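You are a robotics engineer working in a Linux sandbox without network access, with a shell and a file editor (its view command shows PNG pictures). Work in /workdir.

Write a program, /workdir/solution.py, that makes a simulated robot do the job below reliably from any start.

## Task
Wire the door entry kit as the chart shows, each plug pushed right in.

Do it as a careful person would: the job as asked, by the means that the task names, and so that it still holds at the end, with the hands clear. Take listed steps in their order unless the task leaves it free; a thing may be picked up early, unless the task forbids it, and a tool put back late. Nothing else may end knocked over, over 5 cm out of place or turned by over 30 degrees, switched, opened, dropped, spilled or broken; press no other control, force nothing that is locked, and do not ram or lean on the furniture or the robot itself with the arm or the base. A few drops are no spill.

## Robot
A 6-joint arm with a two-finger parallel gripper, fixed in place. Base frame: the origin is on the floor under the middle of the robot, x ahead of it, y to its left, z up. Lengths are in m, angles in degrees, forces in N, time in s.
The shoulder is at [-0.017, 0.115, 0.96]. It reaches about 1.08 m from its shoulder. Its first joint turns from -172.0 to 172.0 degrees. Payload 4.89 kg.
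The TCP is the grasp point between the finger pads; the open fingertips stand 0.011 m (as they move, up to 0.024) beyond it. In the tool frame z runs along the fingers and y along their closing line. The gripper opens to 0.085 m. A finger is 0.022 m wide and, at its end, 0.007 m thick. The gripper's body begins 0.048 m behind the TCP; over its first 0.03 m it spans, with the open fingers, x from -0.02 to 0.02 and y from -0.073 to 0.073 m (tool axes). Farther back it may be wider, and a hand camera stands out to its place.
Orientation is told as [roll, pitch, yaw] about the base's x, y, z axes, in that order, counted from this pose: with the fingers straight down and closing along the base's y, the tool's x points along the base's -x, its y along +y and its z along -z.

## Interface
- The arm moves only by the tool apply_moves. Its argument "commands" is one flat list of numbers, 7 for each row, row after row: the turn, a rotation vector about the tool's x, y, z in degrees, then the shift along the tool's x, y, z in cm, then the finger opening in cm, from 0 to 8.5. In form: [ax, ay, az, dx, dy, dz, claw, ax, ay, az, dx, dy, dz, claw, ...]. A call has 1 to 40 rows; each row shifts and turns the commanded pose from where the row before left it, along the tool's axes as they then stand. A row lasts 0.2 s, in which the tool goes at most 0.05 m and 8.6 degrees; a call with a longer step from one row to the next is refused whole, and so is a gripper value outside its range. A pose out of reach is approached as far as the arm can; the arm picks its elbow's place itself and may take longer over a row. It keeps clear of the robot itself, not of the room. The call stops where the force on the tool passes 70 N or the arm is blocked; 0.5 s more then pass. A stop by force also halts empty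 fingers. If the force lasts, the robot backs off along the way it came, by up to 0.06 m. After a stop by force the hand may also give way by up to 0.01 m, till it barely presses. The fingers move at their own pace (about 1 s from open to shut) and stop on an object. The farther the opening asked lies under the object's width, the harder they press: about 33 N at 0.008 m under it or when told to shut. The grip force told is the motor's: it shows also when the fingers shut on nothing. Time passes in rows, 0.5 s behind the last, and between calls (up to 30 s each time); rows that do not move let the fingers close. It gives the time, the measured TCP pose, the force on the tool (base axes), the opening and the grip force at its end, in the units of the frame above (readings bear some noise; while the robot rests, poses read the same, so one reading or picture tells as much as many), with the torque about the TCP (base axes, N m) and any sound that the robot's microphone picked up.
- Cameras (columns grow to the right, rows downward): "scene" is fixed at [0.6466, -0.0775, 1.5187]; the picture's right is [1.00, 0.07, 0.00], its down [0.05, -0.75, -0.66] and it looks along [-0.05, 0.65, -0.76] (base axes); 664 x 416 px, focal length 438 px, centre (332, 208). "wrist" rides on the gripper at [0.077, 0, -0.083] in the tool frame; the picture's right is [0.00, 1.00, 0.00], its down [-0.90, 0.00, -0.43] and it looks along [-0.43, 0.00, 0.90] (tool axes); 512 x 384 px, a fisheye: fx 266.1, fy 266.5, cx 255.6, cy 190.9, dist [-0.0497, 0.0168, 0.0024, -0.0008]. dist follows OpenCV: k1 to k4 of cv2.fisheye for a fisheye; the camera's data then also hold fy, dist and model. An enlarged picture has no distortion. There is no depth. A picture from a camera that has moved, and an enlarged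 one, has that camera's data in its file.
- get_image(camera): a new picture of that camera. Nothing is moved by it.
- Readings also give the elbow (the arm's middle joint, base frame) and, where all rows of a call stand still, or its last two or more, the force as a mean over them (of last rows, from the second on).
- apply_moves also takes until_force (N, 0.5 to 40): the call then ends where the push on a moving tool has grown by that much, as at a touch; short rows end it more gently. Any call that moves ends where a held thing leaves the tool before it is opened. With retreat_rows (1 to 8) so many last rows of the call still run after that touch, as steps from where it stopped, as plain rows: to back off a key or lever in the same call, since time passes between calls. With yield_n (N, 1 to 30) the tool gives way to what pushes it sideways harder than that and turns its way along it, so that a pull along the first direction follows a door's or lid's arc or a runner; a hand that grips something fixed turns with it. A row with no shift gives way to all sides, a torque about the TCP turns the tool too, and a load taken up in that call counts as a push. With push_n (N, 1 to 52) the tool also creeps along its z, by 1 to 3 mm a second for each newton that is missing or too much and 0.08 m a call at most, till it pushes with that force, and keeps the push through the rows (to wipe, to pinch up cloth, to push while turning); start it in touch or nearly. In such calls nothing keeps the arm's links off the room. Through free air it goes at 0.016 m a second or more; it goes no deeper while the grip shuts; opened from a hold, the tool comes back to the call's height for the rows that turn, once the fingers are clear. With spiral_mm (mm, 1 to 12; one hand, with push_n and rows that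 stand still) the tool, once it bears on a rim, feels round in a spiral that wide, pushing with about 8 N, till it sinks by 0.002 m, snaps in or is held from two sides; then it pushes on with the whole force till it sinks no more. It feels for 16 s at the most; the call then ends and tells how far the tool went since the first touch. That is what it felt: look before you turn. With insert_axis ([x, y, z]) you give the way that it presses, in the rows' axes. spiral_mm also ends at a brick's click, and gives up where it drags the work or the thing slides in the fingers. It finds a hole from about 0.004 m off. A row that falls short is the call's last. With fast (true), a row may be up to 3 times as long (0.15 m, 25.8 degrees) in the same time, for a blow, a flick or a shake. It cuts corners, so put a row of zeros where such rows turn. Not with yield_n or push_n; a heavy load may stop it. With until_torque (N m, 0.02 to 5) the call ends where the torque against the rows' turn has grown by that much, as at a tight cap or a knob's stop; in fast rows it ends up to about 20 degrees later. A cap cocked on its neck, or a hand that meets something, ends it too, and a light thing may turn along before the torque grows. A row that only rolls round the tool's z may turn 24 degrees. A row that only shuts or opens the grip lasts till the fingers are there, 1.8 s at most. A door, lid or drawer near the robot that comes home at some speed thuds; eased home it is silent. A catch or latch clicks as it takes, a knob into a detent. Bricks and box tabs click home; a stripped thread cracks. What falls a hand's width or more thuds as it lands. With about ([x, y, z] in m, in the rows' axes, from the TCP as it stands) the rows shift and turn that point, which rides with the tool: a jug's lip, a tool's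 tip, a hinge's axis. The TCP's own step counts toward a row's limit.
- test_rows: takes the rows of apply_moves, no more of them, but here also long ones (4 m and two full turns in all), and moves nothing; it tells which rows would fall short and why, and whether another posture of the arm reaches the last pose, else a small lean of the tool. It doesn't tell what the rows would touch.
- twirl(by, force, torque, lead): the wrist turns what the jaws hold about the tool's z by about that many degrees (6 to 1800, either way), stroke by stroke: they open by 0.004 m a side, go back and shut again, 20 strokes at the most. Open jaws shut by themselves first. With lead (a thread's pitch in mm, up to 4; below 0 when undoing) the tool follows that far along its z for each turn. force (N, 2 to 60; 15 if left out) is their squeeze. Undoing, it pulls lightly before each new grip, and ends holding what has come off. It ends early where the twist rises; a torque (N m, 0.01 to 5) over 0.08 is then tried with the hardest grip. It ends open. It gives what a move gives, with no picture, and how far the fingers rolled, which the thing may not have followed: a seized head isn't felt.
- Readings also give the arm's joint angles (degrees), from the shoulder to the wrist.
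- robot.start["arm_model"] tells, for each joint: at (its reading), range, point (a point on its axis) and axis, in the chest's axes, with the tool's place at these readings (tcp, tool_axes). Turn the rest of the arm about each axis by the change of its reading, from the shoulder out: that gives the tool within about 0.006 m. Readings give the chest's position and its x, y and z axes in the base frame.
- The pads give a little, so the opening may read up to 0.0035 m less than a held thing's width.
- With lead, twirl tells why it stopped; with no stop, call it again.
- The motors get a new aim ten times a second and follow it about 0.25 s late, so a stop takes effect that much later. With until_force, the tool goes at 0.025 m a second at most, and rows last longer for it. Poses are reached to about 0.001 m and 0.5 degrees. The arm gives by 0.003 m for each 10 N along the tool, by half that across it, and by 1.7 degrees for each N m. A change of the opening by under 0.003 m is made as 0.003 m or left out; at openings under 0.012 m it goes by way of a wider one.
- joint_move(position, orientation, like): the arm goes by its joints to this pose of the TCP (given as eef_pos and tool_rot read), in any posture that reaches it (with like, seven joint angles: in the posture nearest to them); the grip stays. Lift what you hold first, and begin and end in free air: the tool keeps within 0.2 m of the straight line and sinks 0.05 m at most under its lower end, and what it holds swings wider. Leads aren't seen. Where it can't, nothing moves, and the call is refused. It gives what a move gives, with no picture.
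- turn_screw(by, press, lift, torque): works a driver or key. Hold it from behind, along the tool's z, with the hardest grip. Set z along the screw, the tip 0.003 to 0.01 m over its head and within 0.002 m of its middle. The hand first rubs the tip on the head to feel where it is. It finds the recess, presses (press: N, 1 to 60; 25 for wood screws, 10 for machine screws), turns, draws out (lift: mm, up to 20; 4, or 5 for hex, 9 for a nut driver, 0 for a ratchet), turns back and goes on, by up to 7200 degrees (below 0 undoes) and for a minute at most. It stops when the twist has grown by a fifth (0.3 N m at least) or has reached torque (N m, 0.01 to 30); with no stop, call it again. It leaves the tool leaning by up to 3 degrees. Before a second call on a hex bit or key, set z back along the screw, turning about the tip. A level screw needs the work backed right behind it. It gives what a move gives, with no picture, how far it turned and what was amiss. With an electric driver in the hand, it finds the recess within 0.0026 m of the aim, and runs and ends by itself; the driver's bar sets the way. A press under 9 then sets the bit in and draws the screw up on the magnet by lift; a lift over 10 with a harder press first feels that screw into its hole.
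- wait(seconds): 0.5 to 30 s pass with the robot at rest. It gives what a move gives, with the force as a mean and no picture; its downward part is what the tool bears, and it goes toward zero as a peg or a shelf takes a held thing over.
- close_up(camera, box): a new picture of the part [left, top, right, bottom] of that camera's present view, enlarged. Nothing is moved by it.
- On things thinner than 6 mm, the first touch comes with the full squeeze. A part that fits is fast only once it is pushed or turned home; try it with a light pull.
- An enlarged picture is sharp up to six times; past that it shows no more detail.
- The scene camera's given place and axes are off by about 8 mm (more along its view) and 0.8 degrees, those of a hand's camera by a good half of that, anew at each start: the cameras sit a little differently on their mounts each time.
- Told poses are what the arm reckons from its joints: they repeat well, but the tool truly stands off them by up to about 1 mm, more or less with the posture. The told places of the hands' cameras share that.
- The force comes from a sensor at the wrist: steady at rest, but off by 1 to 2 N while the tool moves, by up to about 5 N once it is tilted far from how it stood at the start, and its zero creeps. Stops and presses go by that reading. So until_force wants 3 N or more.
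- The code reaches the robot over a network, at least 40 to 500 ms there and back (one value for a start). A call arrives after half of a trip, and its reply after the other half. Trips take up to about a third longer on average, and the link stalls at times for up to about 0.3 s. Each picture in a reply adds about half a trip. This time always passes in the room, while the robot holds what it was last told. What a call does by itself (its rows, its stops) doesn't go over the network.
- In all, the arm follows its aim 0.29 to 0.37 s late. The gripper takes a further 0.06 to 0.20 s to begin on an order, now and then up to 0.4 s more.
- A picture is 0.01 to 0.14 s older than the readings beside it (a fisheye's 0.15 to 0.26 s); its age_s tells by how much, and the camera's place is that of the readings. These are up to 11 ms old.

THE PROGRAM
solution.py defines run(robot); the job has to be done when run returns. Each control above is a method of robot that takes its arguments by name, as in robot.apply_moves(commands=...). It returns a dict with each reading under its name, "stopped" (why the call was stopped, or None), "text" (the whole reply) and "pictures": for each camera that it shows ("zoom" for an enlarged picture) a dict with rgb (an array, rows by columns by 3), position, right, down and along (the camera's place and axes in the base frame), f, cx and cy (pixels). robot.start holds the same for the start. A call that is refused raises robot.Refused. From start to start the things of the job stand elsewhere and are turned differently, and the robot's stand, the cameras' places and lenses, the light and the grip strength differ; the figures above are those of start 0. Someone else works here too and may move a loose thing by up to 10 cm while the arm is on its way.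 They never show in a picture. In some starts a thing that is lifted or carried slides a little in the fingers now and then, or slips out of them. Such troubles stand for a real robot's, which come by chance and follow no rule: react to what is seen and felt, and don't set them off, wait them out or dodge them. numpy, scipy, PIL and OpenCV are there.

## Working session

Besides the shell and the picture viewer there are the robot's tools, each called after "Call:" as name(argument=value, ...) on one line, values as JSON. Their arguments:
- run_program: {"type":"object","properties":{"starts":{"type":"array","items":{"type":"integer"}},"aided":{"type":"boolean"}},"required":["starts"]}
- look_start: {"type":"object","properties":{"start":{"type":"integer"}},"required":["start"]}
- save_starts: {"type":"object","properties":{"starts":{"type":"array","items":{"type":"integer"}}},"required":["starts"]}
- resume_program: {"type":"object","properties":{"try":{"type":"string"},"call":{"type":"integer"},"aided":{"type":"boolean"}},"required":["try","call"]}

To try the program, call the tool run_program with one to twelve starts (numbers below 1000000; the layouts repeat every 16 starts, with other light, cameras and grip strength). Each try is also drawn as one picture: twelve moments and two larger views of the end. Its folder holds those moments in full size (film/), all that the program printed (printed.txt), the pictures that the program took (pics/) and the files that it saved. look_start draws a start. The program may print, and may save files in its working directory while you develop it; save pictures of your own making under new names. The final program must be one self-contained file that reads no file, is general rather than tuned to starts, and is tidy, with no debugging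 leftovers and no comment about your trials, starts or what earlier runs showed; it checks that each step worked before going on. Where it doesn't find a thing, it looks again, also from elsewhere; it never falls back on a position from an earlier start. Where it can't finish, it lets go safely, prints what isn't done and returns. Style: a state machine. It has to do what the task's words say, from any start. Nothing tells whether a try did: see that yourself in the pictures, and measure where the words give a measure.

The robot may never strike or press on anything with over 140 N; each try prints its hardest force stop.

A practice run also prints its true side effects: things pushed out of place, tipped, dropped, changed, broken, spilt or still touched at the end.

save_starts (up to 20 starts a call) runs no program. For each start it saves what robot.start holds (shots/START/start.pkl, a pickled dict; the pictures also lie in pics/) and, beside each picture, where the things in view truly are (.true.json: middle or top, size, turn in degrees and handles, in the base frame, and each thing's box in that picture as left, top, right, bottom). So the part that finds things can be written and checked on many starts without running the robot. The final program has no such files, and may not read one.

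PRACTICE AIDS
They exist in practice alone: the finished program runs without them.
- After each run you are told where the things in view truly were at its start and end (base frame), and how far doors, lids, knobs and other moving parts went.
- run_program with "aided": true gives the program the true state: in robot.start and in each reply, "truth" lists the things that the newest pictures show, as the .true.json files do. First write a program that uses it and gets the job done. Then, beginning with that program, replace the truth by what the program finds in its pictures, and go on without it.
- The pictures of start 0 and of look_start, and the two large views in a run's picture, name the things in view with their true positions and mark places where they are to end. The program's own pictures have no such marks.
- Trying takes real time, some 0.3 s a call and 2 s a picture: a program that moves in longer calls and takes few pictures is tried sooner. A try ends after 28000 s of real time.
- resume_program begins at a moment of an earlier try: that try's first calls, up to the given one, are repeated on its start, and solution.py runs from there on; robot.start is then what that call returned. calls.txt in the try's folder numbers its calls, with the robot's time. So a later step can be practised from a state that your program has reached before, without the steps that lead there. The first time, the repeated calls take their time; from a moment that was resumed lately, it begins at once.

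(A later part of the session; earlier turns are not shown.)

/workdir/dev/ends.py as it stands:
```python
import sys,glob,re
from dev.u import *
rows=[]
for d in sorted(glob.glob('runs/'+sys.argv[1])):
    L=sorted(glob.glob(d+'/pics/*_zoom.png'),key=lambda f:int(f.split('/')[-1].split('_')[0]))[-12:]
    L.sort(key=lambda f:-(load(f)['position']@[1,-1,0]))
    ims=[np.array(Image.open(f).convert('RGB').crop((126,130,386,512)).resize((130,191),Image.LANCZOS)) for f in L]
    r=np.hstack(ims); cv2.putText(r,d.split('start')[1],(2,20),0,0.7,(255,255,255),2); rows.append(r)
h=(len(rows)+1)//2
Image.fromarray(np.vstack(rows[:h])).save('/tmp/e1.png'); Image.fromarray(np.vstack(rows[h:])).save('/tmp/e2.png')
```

Call:
run_program(starts=[72,73,74,75,76,77,78,79,420002,555555,707076,888885])

```text
start 72: the program ran to its end; ended at 968 s after 545 calls; force stops 0; side effects: none; picture: runs/036_start72/film.png
truly, at the start (base frame, m): red lead middle [0.444, 0.562, 0.744]; red plug middle [0.477, 0.674, 0.747], turned -39.0 degrees; red plug middle [0.547, 0.617, 0.747], turned -39.0 degrees; blue lead middle [0.562, 0.399, 0.744]; blue plug middle [0.571, 0.515, 0.747], turned -29.0 degrees; blue plug middle [0.649, 0.475, 0.747], turned -26.0 degrees; green lead middle [0.359, 0.518, 0.743]; green plug middle [0.364, 0.634, 0.747], turned -25.0 degrees; green plug middle [0.446, 0.596, 0.747], turned -25.0 degrees; yellow lead middle [0.779, 0.172, 0.743]; yellow plug middle [0.846, 0.269, 0.747], turned -58.0 degrees; yellow plug middle [0.893, 0.191, 0.747], turned -58.0 degrees; orange lead middle [0.693, 0.238, 0.743]; orange plug middle [0.723, 0.349, 0.747], turned -36.0 degrees; orange plug middle [0.795, 0.296, 0.747], turned -38.0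 degrees; white lead middle [0.591, 0.421, 0.743]
truly, at the end (base frame, m): red lead middle [0.469, 0.606, 0.755]; red plug middle [0.462, 0.745, 0.774], turned -44.0 degrees; red plug middle [0.61, 0.597, 0.774], turned -46.0 degrees; blue lead middle [0.52, 0.553, 0.756]; blue plug middle [0.514, 0.692, 0.774], turned -44.0 degrees; blue plug middle [0.661, 0.546, 0.774], turned -46.0 degrees; green lead middle [0.552, 0.514, 0.758]; green plug middle [0.564, 0.643, 0.774], turned -45.0 degrees; green plug middle [0.687, 0.52, 0.775], turned -45.0 degrees; yellow lead middle [0.645, 0.43, 0.755]; yellow plug middle [0.636, 0.571, 0.774], turned -44.0 degrees; yellow plug middle [0.786, 0.422, 0.774], turned -46.0 degrees; orange lead middle [0.744, 0.371, 0.761]; orange plug middle [0.835, 0.372, 0.773], turned -45.0 degrees; orange plug middle [0.712, 0.495, 0.774], turned -45.0 degrees; white lead middle [0.763, 0.328, 0.757]
The orange plug has slid in the fingers.
All six leads are wired.

start 73: the program ran to its end; ended at 1040 s after 531 calls; force stops 0; side effects: none; picture: runs/036_start73/film.png
truly, at the start (base frame, m): red lead middle [0.345, 0.419, 0.743]; red plug middle [0.375, 0.532, 0.747], turned -38.0 degrees; red plug middle [0.446, 0.477, 0.747], turned -38.0 degrees; blue lead middle [0.489, 0.428, 0.743]; blue plug middle [0.513, 0.542, 0.747], turned -35.0 degrees; blue plug middle [0.587, 0.491, 0.747], turned -35.0 degrees; green lead middle [0.243, 0.706, 0.743]; green plug middle [0.288, 0.813, 0.747], turned -46.0 degrees; green plug middle [0.351, 0.749, 0.747], turned -46.0 degrees; yellow lead middle [0.779, 0.156, 0.743]; yellow plug middle [0.751, 0.269, 0.747], turned -9.0 degrees; yellow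 plug middle [0.84, 0.255, 0.747], turned -9.0 degrees; orange lead middle [0.547, 0.298, 0.743]; orange plug middle [0.575, 0.41, 0.747], turned -37.0 degrees; orange plug middle [0.647, 0.356, 0.747], turned -37.0 degrees; white lead middle [0.405, 0.435, 0.744]
truly, at the end (base frame, m): red lead middle [0.397, 0.616, 0.756]; red plug middle [0.54, 0.597, 0.774], turned -45.0 degrees; red plug middle [0.391, 0.745, 0.774], turned -45.0 degrees; blue lead middle [0.449, 0.555, 0.755]; blue plug middle [0.444, 0.693, 0.774], turned -44.0 degrees; blue plug middle [0.591, 0.546, 0.774], turned -45.0 degrees; green lead middle [0.485, 0.511, 0.755]; green plug middle [0.493, 0.643, 0.774], turned -45.0 degrees; green plug middle [0.616, 0.52, 0.774], turned -45.0 degrees; yellow lead middle [0.581, 0.428, 0.76]; yellow plug middle [0.715, 0.421, 0.774], turned -45.0 degrees; yellow plug middle [0.565, 0.571, 0.774], turned -45.0 degrees; orange lead middle [0.633, 0.364, 0.754]; orange plug middle [0.642, 0.495, 0.774], turned -44.0 degrees; orange plug middle [0.764, 0.372, 0.774], turned -46.0 degrees; white lead middle [0.683, 0.327, 0.76]
All six leads are wired.

start 74: the program ran to its end; ended at 1018 s after 538 calls; force stops 0; side effects: none; picture: runs/036_start74/film.png
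truly, at the start (base frame, m): red lead middle [0.283, 0.681, 0.744]; red plug middle [0.381, 0.754, 0.747], turned -73.0 degrees; red plug middle [0.391, 0.665, 0.747], turned -72.0 degrees; blue lead middle [0.523, 0.541, 0.744]; blue plug middle [0.591, 0.634, 0.747], turned -59.0 degrees; blue plug middle [0.639, 0.557, 0.747], turned -60.0 degrees; green lead middle [0.273, 0.683, 0.745]; green plug middle [0.21, 0.777, 0.747], turned 2.0 degrees; green plug middle [0.337, 0.801, 0.747], turned -10.0 degrees; yellow lead middle [0.61, 0.291, 0.741]; yellow plug middle [0.643, 0.402, 0.747], turned -40.0 degrees; yellow plug middle [0.713, 0.345, 0.747], turned -40.0 degrees; orange lead middle [0.489, 0.451, 0.744]; orange plug middle [0.556, 0.547, 0.747], turned -57.0 degrees; orange plug middle [0.604, 0.469, 0.747], turned -58.0 degrees; white lead middle [0.456, 0.608, 0.744]
truly, at the end (base frame, m): red lead middle [0.401, 0.744, 0.756]; red plug middle [0.392, 0.886, 0.774], turned -44.0 degrees; red plug middle [0.54, 0.738, 0.774], turned -46.0 degrees; blue lead middle [0.449, 0.696, 0.756]; blue plug middle [0.444, 0.834, 0.774], turned -44.0 degrees; blue plug middle [0.591, 0.687, 0.774], turned -46.0 degrees; green lead middle [0.483, 0.654, 0.755]; green plug middle [0.493, 0.784, 0.773], turned -45.0 degrees; green plug middle [0.616, 0.662, 0.774], turned -45.0 degrees; yellow lead middle [0.573, 0.573, 0.757]; yellow plug middle [0.715, 0.562, 0.774], turned -45.0 degrees; orange lead middle [0.687, 0.545, 0.754]; orange plug middle [0.765, 0.513, 0.774], turned -45.0 degrees; orange plug middle [0.642, 0.636, 0.774], turned -45.0 degrees; white lead middle [0.674, 0.471, 0.755]; white plug middle [0.667, 0.611, 0.774], turned -45.0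 degrees
All six leads are wired.

start 75: the program ran to its end; ended at 1141 s after 604 calls; force stops 0; side effects: none; picture: runs/036_start75/film.png
truly, at the start (base frame, m): red lead middle [0.398, 0.388, 0.743]; red plug middle [0.435, 0.496, 0.747], turned -41.0 degrees; red plug middle [0.504, 0.439, 0.747], turned -45.0 degrees; blue lead middle [0.582, 0.303, 0.743]; blue plug middle [0.59, 0.419, 0.747], turned -27.0 degrees; blue plug middle [0.67, 0.378, 0.747], turned -27.0 degrees; green lead middle [0.289, 0.599, 0.743]; green plug middle [0.347, 0.699, 0.747], turned -53.0 degrees; green plug middle [0.402, 0.628, 0.747], turned -53.0 degrees; yellow lead middle [0.801, 0.153, 0.743]; yellow plug middle [0.834, 0.264, 0.747], turned -39.0 degrees; yellow plug middle [0.904, 0.207, 0.747], turned -39.0 degrees; orange lead middle [0.688, 0.188, 0.743]; orange plug middle [0.683, 0.304, 0.747], turned -20.0 degrees; orange plug middle [0.767, 0.273, 0.747], turned -20.0 degrees; white lead middle [0.465, 0.428, 0.743]
truly, at the end (base frame, m): red lead middle [0.434, 0.57, 0.756]; red plug middle [0.427, 0.71, 0.774], turned -44.0 degrees; red plug middle [0.575, 0.561, 0.774], turned -46.0 degrees; blue lead middle [0.485, 0.518, 0.756]; blue plug middle [0.479, 0.657, 0.774], turned -44.0 degrees; blue plug middle [0.626, 0.51, 0.774], turned -46.0 degrees; green lead middle [0.516, 0.481, 0.755]; green plug middle [0.529, 0.608, 0.774], turned -44.0 degrees; green plug middle [0.652, 0.485, 0.774], turned -46.0 degrees; yellow lead middle [0.615, 0.422, 0.765]; yellow plug middle [0.751, 0.386, 0.774], turned -45.0 degrees; yellow plug middle [0.6, 0.536, 0.775], turned -45.0 degrees; orange lead middle [0.668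, 0.328, 0.754]; orange plug middle [0.677, 0.459, 0.773], turned -44.0 degrees; orange plug middle [0.8, 0.336, 0.774], turned -46.0 degrees; white lead middle [0.72, 0.293, 0.76]
The yellow plug missed port 2.
The yellow plug missed port 2.
The yellow plug is set down again.
All six leads are wired.

start 76: the program ran to its end; ended at 1028 s after 558 calls; force stops 0; side effects: none; picture: runs/036_start76/film.png
truly, at the start (base frame, m): red lead middle [0.473, 0.503, 0.743]; red plug middle [0.492, 0.619, 0.747], turned -33.0 degrees; red plug middle [0.568, 0.569, 0.747], turned -34.0 degrees; blue lead middle [0.575, 0.42, 0.743]; blue plug middle [0.643, 0.519, 0.747], turned -55.0 degrees; blue plug middle [0.686, 0.439, 0.747], turned -57.0 degrees; green lead middle [0.374, 0.529, 0.744]; green plug middle [0.435, 0.629, 0.747], turned -53.0 degrees; green plug middle [0.488, 0.554, 0.747], turned -56.0 degrees; yellow lead middle [0.705, 0.189, 0.743]; yellow plug middle [0.769, 0.286, 0.747], turned -55.0 degrees; yellow plug middle [0.818, 0.213, 0.747], turned -57.0 degrees; orange lead middle [0.633, 0.275, 0.743]; orange plug middle [0.688, 0.387, 0.747], turned -43.0 degrees; orange plug middle [0.732, 0.311, 0.747], turned -44.0 degrees; white lead middle [0.567, 0.446, 0.744]
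truly, at the end (base frame, m): red lead middle [0.506, 0.588, 0.757]; red plug middle [0.646, 0.561, 0.774], turned -45.0 degrees; red plug middle [0.497, 0.71, 0.774], turned -45.0 degrees; blue lead middle [0.555, 0.519, 0.755]; blue plug middle [0.55, 0.657, 0.774], turned -44.0 degrees; green lead middle [0.636, 0.504, 0.761]; green plug middle [0.723, 0.485, 0.774], turned -44.0 degrees; green plug middle [0.599, 0.608, 0.774], turned -45.0 degrees; yellow lead middle [0.692, 0.393, 0.758]; yellow plug middle [0.821, 0.386, 0.774], turned -45.0 degrees; yellow plug middle [0.671, 0.536, 0.775], turned -45.0 degrees; orange lead middle [0.794, 0.369, 0.754]; orange plug middle [0.871, 0.336, 0.774], turned -44.0 degrees; orange plug middle [0.748, 0.459, 0.774], turned -45.0 degrees; white lead middle [0.782, 0.31, 0.756]; white plug middle [0.922, 0.285, 0.774], turned -44.0 degrees
The white plug is set down again.
All six leads are wired.

start 77: the program ran to its end; ended at 976 s after 543 calls; force stops 0; side effects: none; picture: runs/036_start77/film.png
truly, at the start (base frame, m): red lead middle [0.43, 0.468, 0.744]; red plug middle [0.478, 0.574, 0.747], turned -47.0 degrees; red plug middle [0.539, 0.508, 0.747], turned -47.0 degrees; blue lead middle [0.594, 0.359, 0.743]; blue plug middle [0.644, 0.467, 0.747], turned -50.0 degrees; blue plug middle [0.707, 0.388, 0.747], turned -50.0 degrees; green lead middle [0.3, 0.682, 0.743]; green plug middle [0.356, 0.784, 0.747], turned -52.0 degrees; green plug middle [0.412, 0.714, 0.747], turned -52.0 degrees; yellow lead middle [0.695, 0.188, 0.743]; yellow plug middle [0.744, 0.294, 0.747], turned -43.0 degrees; yellow plug middle [0.803, 0.228, 0.747], turned -48.0 degrees;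 orange lead middle [0.679, 0.309, 0.744]; orange plug middle [0.672, 0.426, 0.747], turned -18.0 degrees; orange plug middle [0.757, 0.395, 0.747], turned -19.0 degrees; white lead middle [0.508, 0.479, 0.743]
truly, at the end (base frame, m): red lead middle [0.486, 0.603, 0.754]; red plug middle [0.611, 0.597, 0.774], turned -45.0 degrees; red plug middle [0.462, 0.745, 0.774], turned -46.0 degrees; blue lead middle [0.525, 0.576, 0.761]; blue plug middle [0.662, 0.545, 0.774], turned -44.0 degrees; blue plug middle [0.514, 0.693, 0.774], turned -46.0 degrees; green lead middle [0.578, 0.558, 0.77]; green plug middle [0.687, 0.52, 0.774], turned -45.0 degrees; green plug middle [0.564, 0.643, 0.774], turned -45.0 degrees; yellow lead middle [0.647, 0.427, 0.76]; yellow plug middle [0.636, 0.571, 0.775], turned -45.0 degrees; yellow plug middle [0.786, 0.421, 0.774], turned -46.0 degrees; orange lead middle [0.703, 0.363, 0.755]; orange plug middle [0.713, 0.494, 0.774], turned -44.0 degrees; orange plug middle [0.835, 0.372, 0.774], turned -45.0 degrees; white lead middle [0.746, 0.327, 0.757]
All six leads are wired.

start 78: the program ran to its end; ended at 1042 s after 527 calls; force stops 0; side effects: none; picture: runs/036_start78/film.png
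truly, at the start (base frame, m): red lead middle [0.294, 0.509, 0.743]; red plug middle [0.344, 0.614, 0.747], turned -48.0 degrees; red plug middle [0.404, 0.547, 0.747], turned -48.0 degrees; blue lead middle [0.504, 0.355, 0.744]; blue plug middle [0.552, 0.461, 0.747], turned -47.0 degrees; blue plug middle [0.613, 0.395, 0.747], turned -47.0 degrees; green lead middle [0.296, 0.638, 0.743]; green plug middle [0.338, 0.742, 0.747], turned -41.0 degrees; green plug middle [0.407, 0.683, 0.747], turned -41.0 degrees; yellow lead middle [0.698, 0.1, 0.743]; yellow plug middle [0.692, 0.216, 0.747], turned -20.0 degrees; yellow plug middle [0.777, 0.186, 0.747], turned -20.0 degrees; orange lead middle [0.576, 0.346, 0.743]; orange plug middle [0.608, 0.458, 0.747], turned -39.0 degrees; orange plug middle [0.678, 0.401, 0.747], turned -39.0 degrees; white lead middle [0.444, 0.461, 0.743]
truly, at the end (base frame, m): red lead middle [0.41, 0.607, 0.76]; red plug middle [0.54, 0.596, 0.774], turned -44.0 degrees; red plug middle [0.391, 0.745, 0.774], turned -46.0 degrees; blue lead middle [0.45, 0.555, 0.754]; blue plug middle [0.444, 0.693, 0.774], turned -44.0 degrees; blue plug middle [0.591, 0.546, 0.774], turned -46.0 degrees; green lead middle [0.48, 0.544, 0.765]; green plug middle [0.616, 0.52, 0.774], turned -45.0 degrees; green plug middle [0.493, 0.643, 0.774], turned -45.0 degrees; yellow lead middle [0.58, 0.43, 0.757]; yellow plug middle [0.715, 0.421, 0.774], turned -45.0 degrees; yellow plug middle [0.565, 0.571, 0.774], turned -45.0 degrees; orange lead middle [0.676, 0.416, 0.759]; orange plug middle [0.765, 0.372, 0.774], turned -45.0 degrees; orange plug middle [0.642, 0.495, 0.774], turned -45.0 degrees; white lead middle [0.688, 0.328, 0.757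]
All six leads are wired.

start 79: the program ran to its end; ended at 1060 s after 535 calls; force stops 0; side effects: none; picture: runs/036_start79/film.png
truly, at the start (base frame, m): red lead middle [0.342, 0.464, 0.744]; red plug middle [0.357, 0.581, 0.747], turned -31.0 degrees; red plug middle [0.434, 0.534, 0.747], turned -32.0 degrees; blue lead middle [0.491, 0.405, 0.744]; blue plug middle [0.537, 0.511, 0.747], turned -46.0 degrees; blue plug middle [0.599, 0.446, 0.747], turned -46.0 degrees; green lead middle [0.122, 0.67, 0.743]; green plug middle [0.22, 0.732, 0.747], turned -80.0 degrees; green plug middle [0.235, 0.644, 0.747], turned -80.0 degrees; yellow lead middle [0.592, 0.208, 0.743]; yellow plug middle [0.675, 0.29, 0.747], turned -68.0 degrees; yellow plug middle [0.708, 0.206, 0.747], turned -68.0 degrees; orange lead middle [0.468, 0.321, 0.742]; orange plug middle [0.513, 0.428, 0.747], turned -45.0 degrees; orange plug middle [0.576, 0.363, 0.747], turned -46.0 degrees; white lead middle [0.374, 0.469, 0.743]
truly, at the end (base frame, m): red lead middle [0.363, 0.641, 0.756]; red plug middle [0.356, 0.78, 0.774], turned -44.0 degrees; red plug middle [0.504, 0.632, 0.774], turned -45.0 degrees; blue lead middle [0.413, 0.59, 0.757]; blue plug middle [0.408, 0.728, 0.774], turned -45.0 degrees; blue plug middle [0.555, 0.581, 0.774], turned -45.0 degrees; green lead middle [0.45, 0.546, 0.756]; green plug middle [0.458, 0.679, 0.774], turned -45.0 degrees; green plug middle [0.581, 0.556, 0.774], turned -45.0 degrees; yellow lead middle [0.547, 0.463, 0.761]; yellow plug middle [0.68, 0.457, 0.774], turned -31.0 degrees; yellow plug middle [0.53, 0.606, 0.774], turned -45.0 degrees; orange lead middle [0.6, 0.396, 0.755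]; orange plug middle [0.607, 0.53, 0.774], turned -45.0 degrees; orange plug middle [0.729, 0.407, 0.774], turned -46.0 degrees; white lead middle [0.662, 0.368, 0.755]
The red plug has slid in the fingers.
All six leads are wired.

start 420002: the program ran to its end; ended at 1080 s after 533 calls; force stops 0; side effects: none; picture: runs/036_start420002/film.png
truly, at the start (base frame, m): red lead middle [0.406, 0.506, 0.741]; red plug middle [0.408, 0.629, 0.747], turned -22.0 degrees; red plug middle [0.491, 0.579, 0.749], turned -22.0 degrees; blue lead middle [0.52, 0.537, 0.744]; blue plug middle [0.548, 0.657, 0.747], turned -43.0 degrees; blue plug middle [0.611, 0.593, 0.747], turned -45.0 degrees; green lead middle [0.368, 0.699, 0.743]; green plug middle [0.34, 0.812, 0.747], turned -9.0 degrees; green plug middle [0.429, 0.799, 0.747], turned -9.0 degrees; yellow lead middle [0.592, 0.306, 0.741]; yellow plug middle [0.677, 0.386, 0.747], turned -68.0 degrees; yellow plug middle [0.708, 0.302, 0.747], turned -69.0 degrees; orange lead middle [0.613, 0.424, 0.743]; orange plug middle [0.656, 0.532, 0.747], turned -44.0 degrees; orange plug middle [0.72, 0.469, 0.747], turned -44.0 degrees; white lead middle [0.477, 0.573, 0.743]
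truly, at the end (base frame, m): red lead middle [0.434, 0.722, 0.756]; red plug middle [0.575, 0.702, 0.774], turned -44.0 degrees; red plug middle [0.427, 0.851, 0.774], turned -46.0 degrees; blue lead middle [0.507, 0.655, 0.755]; blue plug middle [0.626, 0.652, 0.774], turned -45.0 degrees; blue plug middle [0.479, 0.799, 0.774], turned -46.0 degrees; green lead middle [0.522, 0.648, 0.766]; green plug middle [0.652, 0.626, 0.774], turned -44.0 degrees; green plug middle [0.529, 0.749, 0.774], turned -45.0 degrees; yellow lead middle [0.607, 0.55, 0.759]; yellow plug middle [0.751, 0.527, 0.774], turned -45.0 degrees; yellow plug middle [0.601, 0.677, 0.774], turned -45.0 degrees; orange lead middle [0.668, 0.47, 0.754]; orange plug middle [0.677, 0.601, 0.774], turned -44.0 degrees; orange plug middle [0.8, 0.478, 0.774], turned -45.0 degrees; white lead middle [0.717, 0.435, 0.758]
All six leads are wired.

start 555555: the program ran to its end; ended at 1018 s after 544 calls; force stops 0; side effects: none; picture: runs/036_start555555/film.png
truly, at the start (base frame, m): red lead middle [0.409, 0.431, 0.744]; red plug middle [0.462, 0.541, 0.747], turned -47.0 degrees; red plug middle [0.517, 0.461, 0.747], turned -47.0 degrees; blue lead middle [0.591, 0.322, 0.743]; blue plug middle [0.607, 0.437, 0.747], turned -31.0 degrees; blue plug middle [0.685, 0.391, 0.747], turned -31.0 degrees; green lead middle [0.33, 0.589, 0.743]; green plug middle [0.407, 0.676, 0.747], turned -64.0 degrees; green plug middle [0.446, 0.595, 0.747], turned -64.0 degrees; yellow lead middle [0.664, 0.101, 0.741]; yellow plug middle [0.726, 0.199, 0.747], turned -55.0 degrees; yellow plug middle [0.778, 0.125, 0.747], turned -55.0 degrees; orange lead middle [0.675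, 0.247, 0.743]; orange plug middle [0.712, 0.357, 0.747], turned -41.0 degrees; orange plug middle [0.78, 0.298, 0.747], turned -41.0 degrees; white lead middle [0.497, 0.431, 0.743]
truly, at the end (base frame, m): red lead middle [0.436, 0.568, 0.757]; red plug middle [0.427, 0.709, 0.774], turned -44.0 degrees; red plug middle [0.575, 0.561, 0.774], turned -45.0 degrees; blue lead middle [0.483, 0.519, 0.758]; blue plug middle [0.479, 0.657, 0.774], turned -45.0 degrees; blue plug middle [0.626, 0.51, 0.774], turned -45.0 degrees; green lead middle [0.519, 0.478, 0.754]; green plug middle [0.529, 0.608, 0.774], turned -44.0 degrees; green plug middle [0.651, 0.485, 0.774], turned -46.0 degrees; yellow lead middle [0.616, 0.392, 0.76]; yellow plug middle [0.751, 0.386, 0.774], turned -45.0 degrees; yellow plug middle [0.601, 0.536, 0.774], turned -45.0 degrees; orange lead middle [0.669, 0.327, 0.754]; orange plug middle [0.677, 0.459, 0.774], turned -45.0 degrees; orange plug middle [0.8, 0.336, 0.774], turned -46.0 degrees; white lead middle [0.72, 0.297, 0.759]
All six leads are wired.

start 707076: the program ran to its end; ended at 1173 s after 600 calls; force stops 0; side effects: none; picture: runs/036_start707076/film.png
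truly, at the start (base frame, m): red lead middle [0.418, 0.551, 0.743]; red plug middle [0.476, 0.651, 0.747], turned -53.0 degrees; red plug middle [0.53, 0.58, 0.747], turned -53.0 degrees; blue lead middle [0.567, 0.435, 0.744]; blue plug middle [0.612, 0.542, 0.747], turned -46.0 degrees; blue plug middle [0.675, 0.477, 0.747], turned -46.0 degrees; green lead middle [0.362, 0.712, 0.743]; green plug middle [0.428, 0.808, 0.747], turned -58.0 degrees; green plug middle [0.477, 0.732, 0.747], turned -58.0 degrees; yellow lead middle [0.811, 0.236, 0.743]; yellow plug middle [0.887, 0.323, 0.747], turned -64.0 degrees; yellow plug middle [0.927, 0.242, 0.747], turned -64.0 degrees; orange lead middle [0.629, 0.344, 0.743]; orange plug middle [0.701, 0.435, 0.747], turned -61.0 degrees; orange plug middle [0.744, 0.356, 0.747], turned -61.0 degrees; white lead middle [0.543, 0.471, 0.743]
truly, at the end (base frame, m): red lead middle [0.507, 0.638, 0.76]; red plug middle [0.498, 0.78, 0.774], turned -45.0 degrees; red plug middle [0.646, 0.632, 0.774], turned -46.0 degrees; blue lead middle [0.558, 0.587, 0.756]; blue plug middle [0.55, 0.728, 0.774], turned -44.0 degrees; blue plug middle [0.697, 0.581, 0.774], turned -46.0 degrees; green lead middle [0.589, 0.549, 0.758]; green plug middle [0.599, 0.678, 0.774], turned -45.0 degrees; green plug middle [0.722, 0.555, 0.775], turned -45.0 degrees; yellow lead middle [0.69, 0.464, 0.758]; yellow plug middle [0.821, 0.456, 0.773], turned -44.0 degrees; yellow plug middle [0.671, 0.607, 0.774], turned -45.0 degrees; orange lead middle [0.79, 0.428, 0.755]; orange plug middle [0.871, 0.407, 0.775], turned -44.0 degrees; orange plug middle [0.748, 0.53, 0.774], turned -45.0 degrees; white lead middle [0.777, 0.369,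 0.757]
The red plug missed POWER.
The red plug has slid in the fingers.
The red plug missed POWER.
The red plug is set down again.
The yellow plug has slid in the fingers.
All six leads are wired.

start 888885: the program ran to its end; ended at 1281 s after 596 calls; force stops 0; side effects: none; picture: runs/036_start888885/film.png
truly, at the start (base frame, m): red lead middle [0.371, 0.59, 0.744]; red plug middle [0.429, 0.692, 0.747], turned -50.0 degrees; red plug middle [0.481, 0.622, 0.747], turned -53.0 degrees; blue lead middle [0.531, 0.399, 0.743]; blue plug middle [0.589, 0.5, 0.747], turned -53.0 degrees; blue plug middle [0.643, 0.428, 0.747], turned -53.0 degrees; green lead middle [0.374, 0.612, 0.743]; green plug middle [0.393, 0.72, 0.747], turned -39.0 degrees; green plug middle [0.479, 0.677, 0.747], turned -36.0 degrees; yellow lead middle [0.636, 0.233, 0.743]; yellow plug middle [0.667, 0.345, 0.747], turned -38.0 degrees; yellow plug middle [0.737, 0.289, 0.747], turned -38.0 degrees; orange lead middle [0.658, 0.342, 0.743]; orange plug middle [0.734, 0.43, 0.747], turned -64.0 degrees; orange plug middle [0.774, 0.349, 0.747], turned -64.0 degrees; white lead middle [0.487, 0.437, 0.744]
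truly, at the end (base frame, m): red lead middle [0.435, 0.64, 0.755]; red plug middle [0.427, 0.78, 0.774], turned -45.0 degrees; red plug middle [0.575, 0.632, 0.774], turned -46.0 degrees; blue lead middle [0.484, 0.589, 0.756]; blue plug middle [0.479, 0.728, 0.774], turned -44.0 degrees; blue plug middle [0.626, 0.581, 0.774], turned -46.0 degrees; green lead middle [0.561, 0.581, 0.767]; green plug middle [0.652, 0.556, 0.774], turned -45.0 degrees; green plug middle [0.529, 0.678, 0.774], turned -45.0 degrees; yellow lead middle [0.61, 0.464, 0.756]; yellow plug middle [0.601, 0.606, 0.774], turned -44.0 degrees; yellow plug middle [0.75, 0.457, 0.774], turned -46.0 degrees; orange lead middle [0.716, 0.419, 0.765]; orange plug middle [0.8, 0.407, 0.774], turned -45.0 degrees; orange plug middle [0.677, 0.53, 0.774], turned -45.0 degrees; white lead middle [0.728, 0.362, 0.754]
All six leads are wired.
```

```bash
cd /workdir && python3 dev/ends.py '036_*'
```

```text
(no output)
```

View /tmp/e1.png

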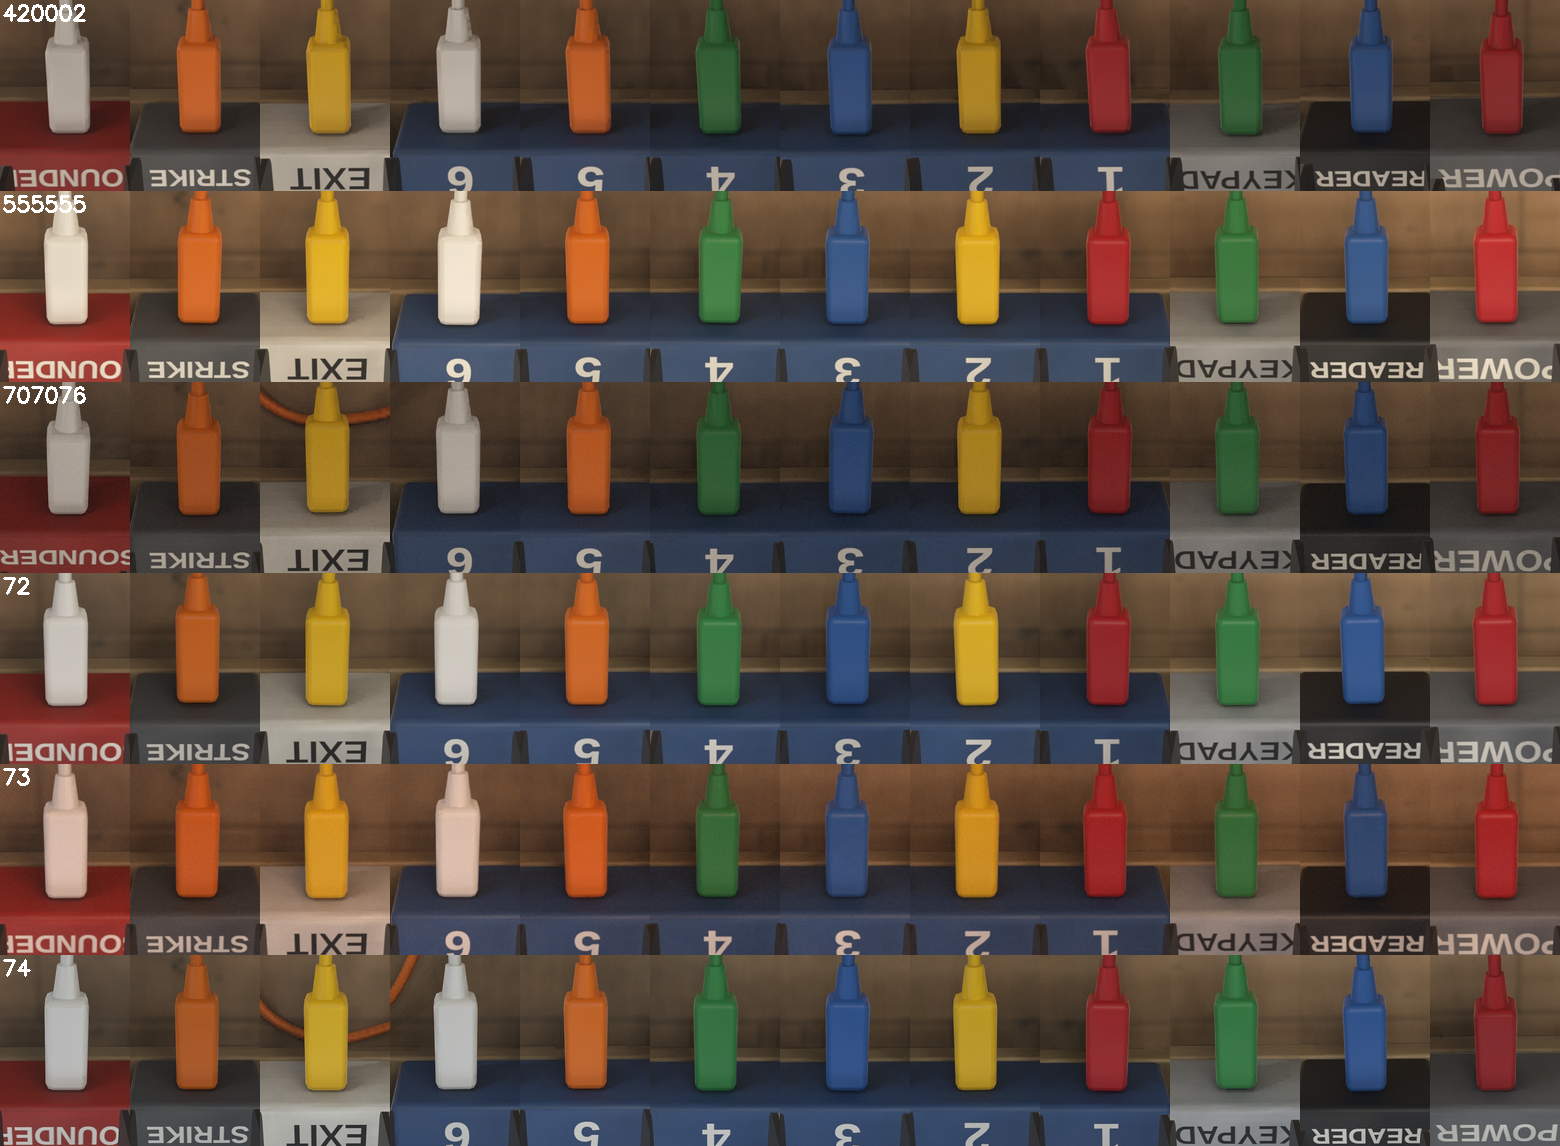

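View /tmp/e2.png

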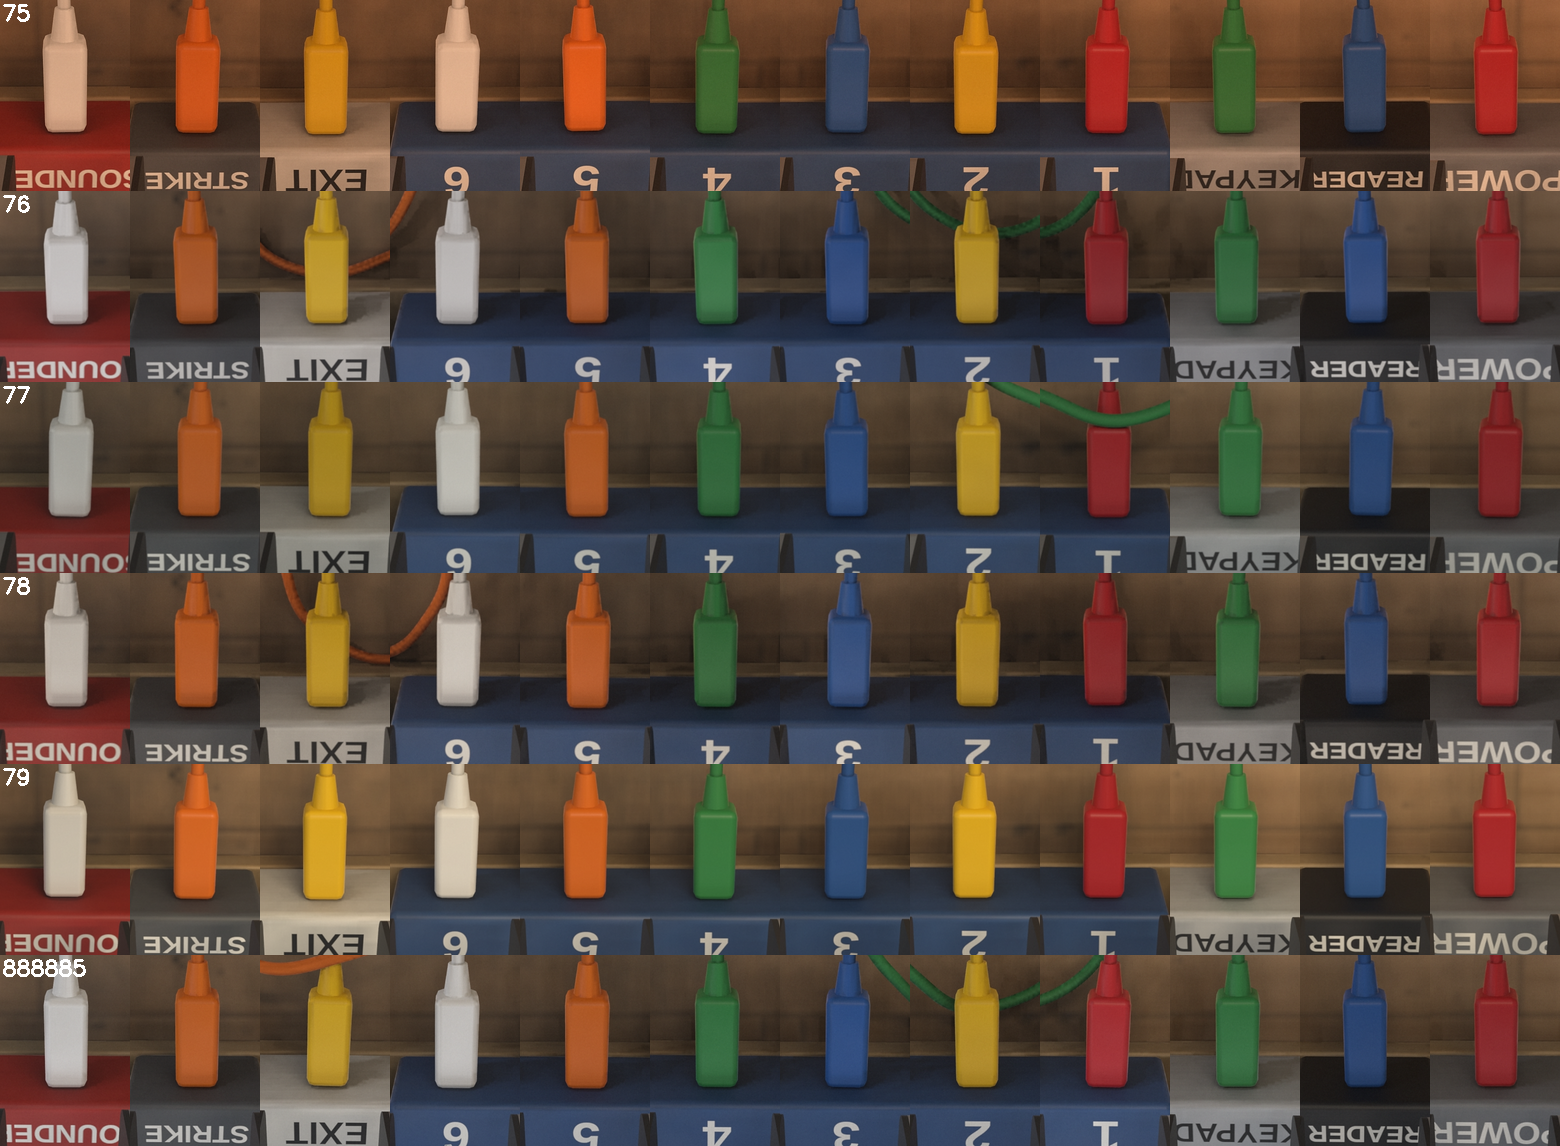

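View /workdir/runs/036_start707076/film.png

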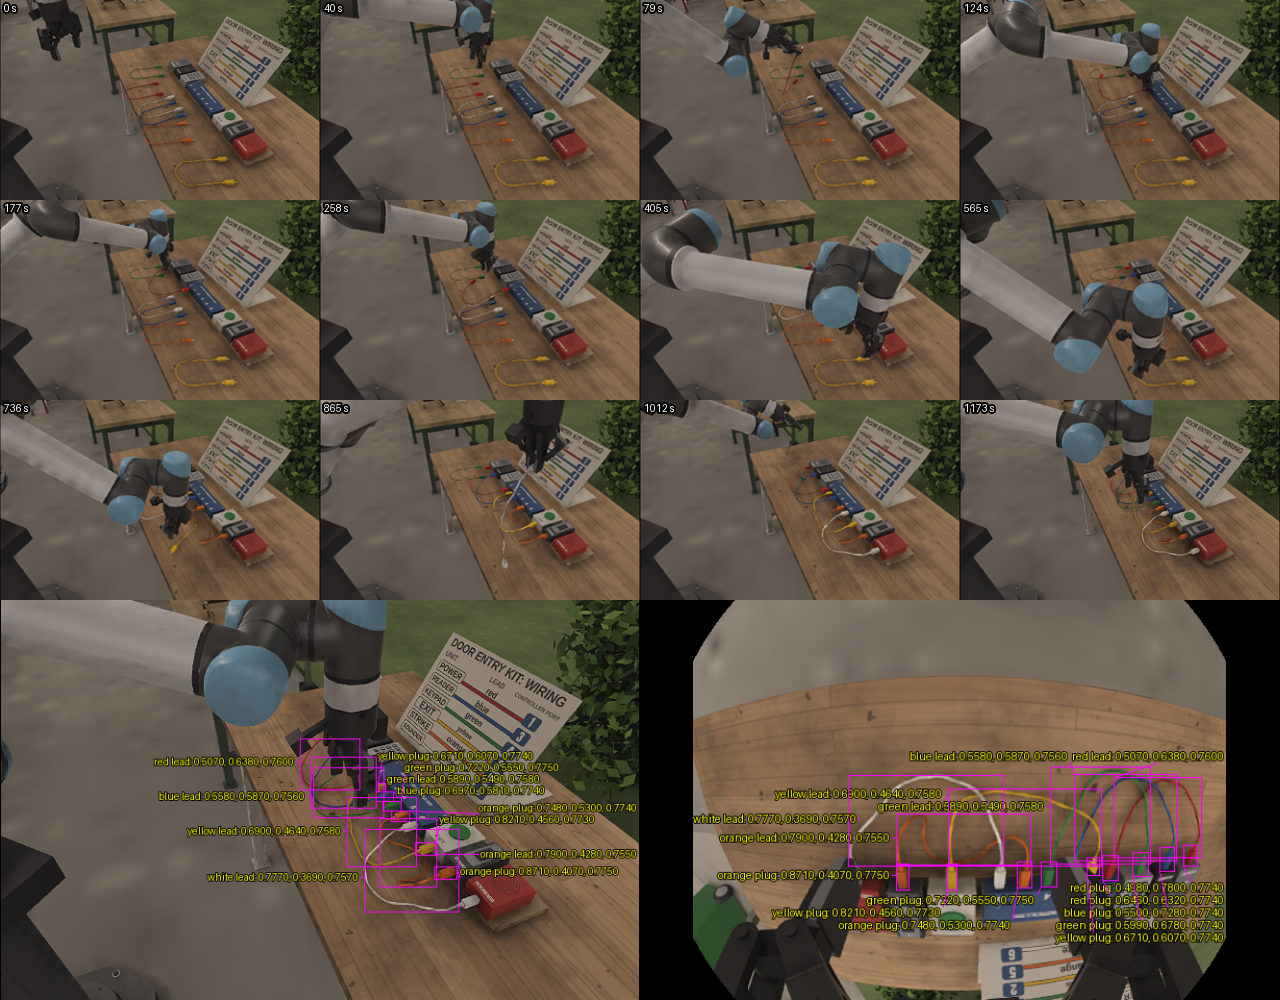

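```bash
cd /workdir && cmp solution.py runs/036_start72/solution.py && echo same && grep -n "^import\|^from" solution.py && grep -n "#" solution.py | grep -v "# ---" ; for d in runs/036_*; do echo "$d: $(tr '\n' ' ' < $d/printed.txt)"; done
```

```text
same
2:import itertools
4:import cv2
5:import numpy as np
6:from scipy import ndimage
7:from scipy.optimize import least_squares, minimize
8:from scipy.sparse import coo_matrix
9:from scipy.sparse.csgraph import dijkstra
10:from scipy.spatial import cKDTree
11:from scipy.spatial.transform import Rotation
13:# The kit's wiring chart: lead colour -> the two sockets that it joins.
24:# The kit's own frame: origin on the table under the middle of the controller's front face,
25:# x along the row to the right, y into the sockets, z up. Lengths in m.
37:# A plug's own frame: origin in the middle of its square body, x toward the pin.
46:# The hand, in the tool's frame.
441:# Shares of red, green and blue after white balance.
445:# Boxes of the kit, and the floor beyond the table, that share a lead's colour.
runs/036_start420002: All six leads are wired. 
runs/036_start555555: All six leads are wired. 
runs/036_start707076: The red plug missed POWER. The red plug has slid in the fingers. The red plug missed POWER. The red plug is set down again. The yellow plug has slid in the fingers. All six leads are wired. 
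runs/036_start72: The orange plug has slid in the fingers. All six leads are wired. 
runs/036_start73: All six leads are wired. 
runs/036_start74: All six leads are wired. 
runs/036_start75: The yellow plug missed port 2. The yellow plug missed port 2. The yellow plug is set down again. All six leads are wired. 
runs/036_start76: The white plug is set down again. All six leads are wired. 
runs/036_start77: All six leads are wired. 
runs/036_start78: All six leads are wired. 
runs/036_start79: The red plug has slid in the fingers. All six leads are wired. 
runs/036_start888885: All six leads are wired. 
```

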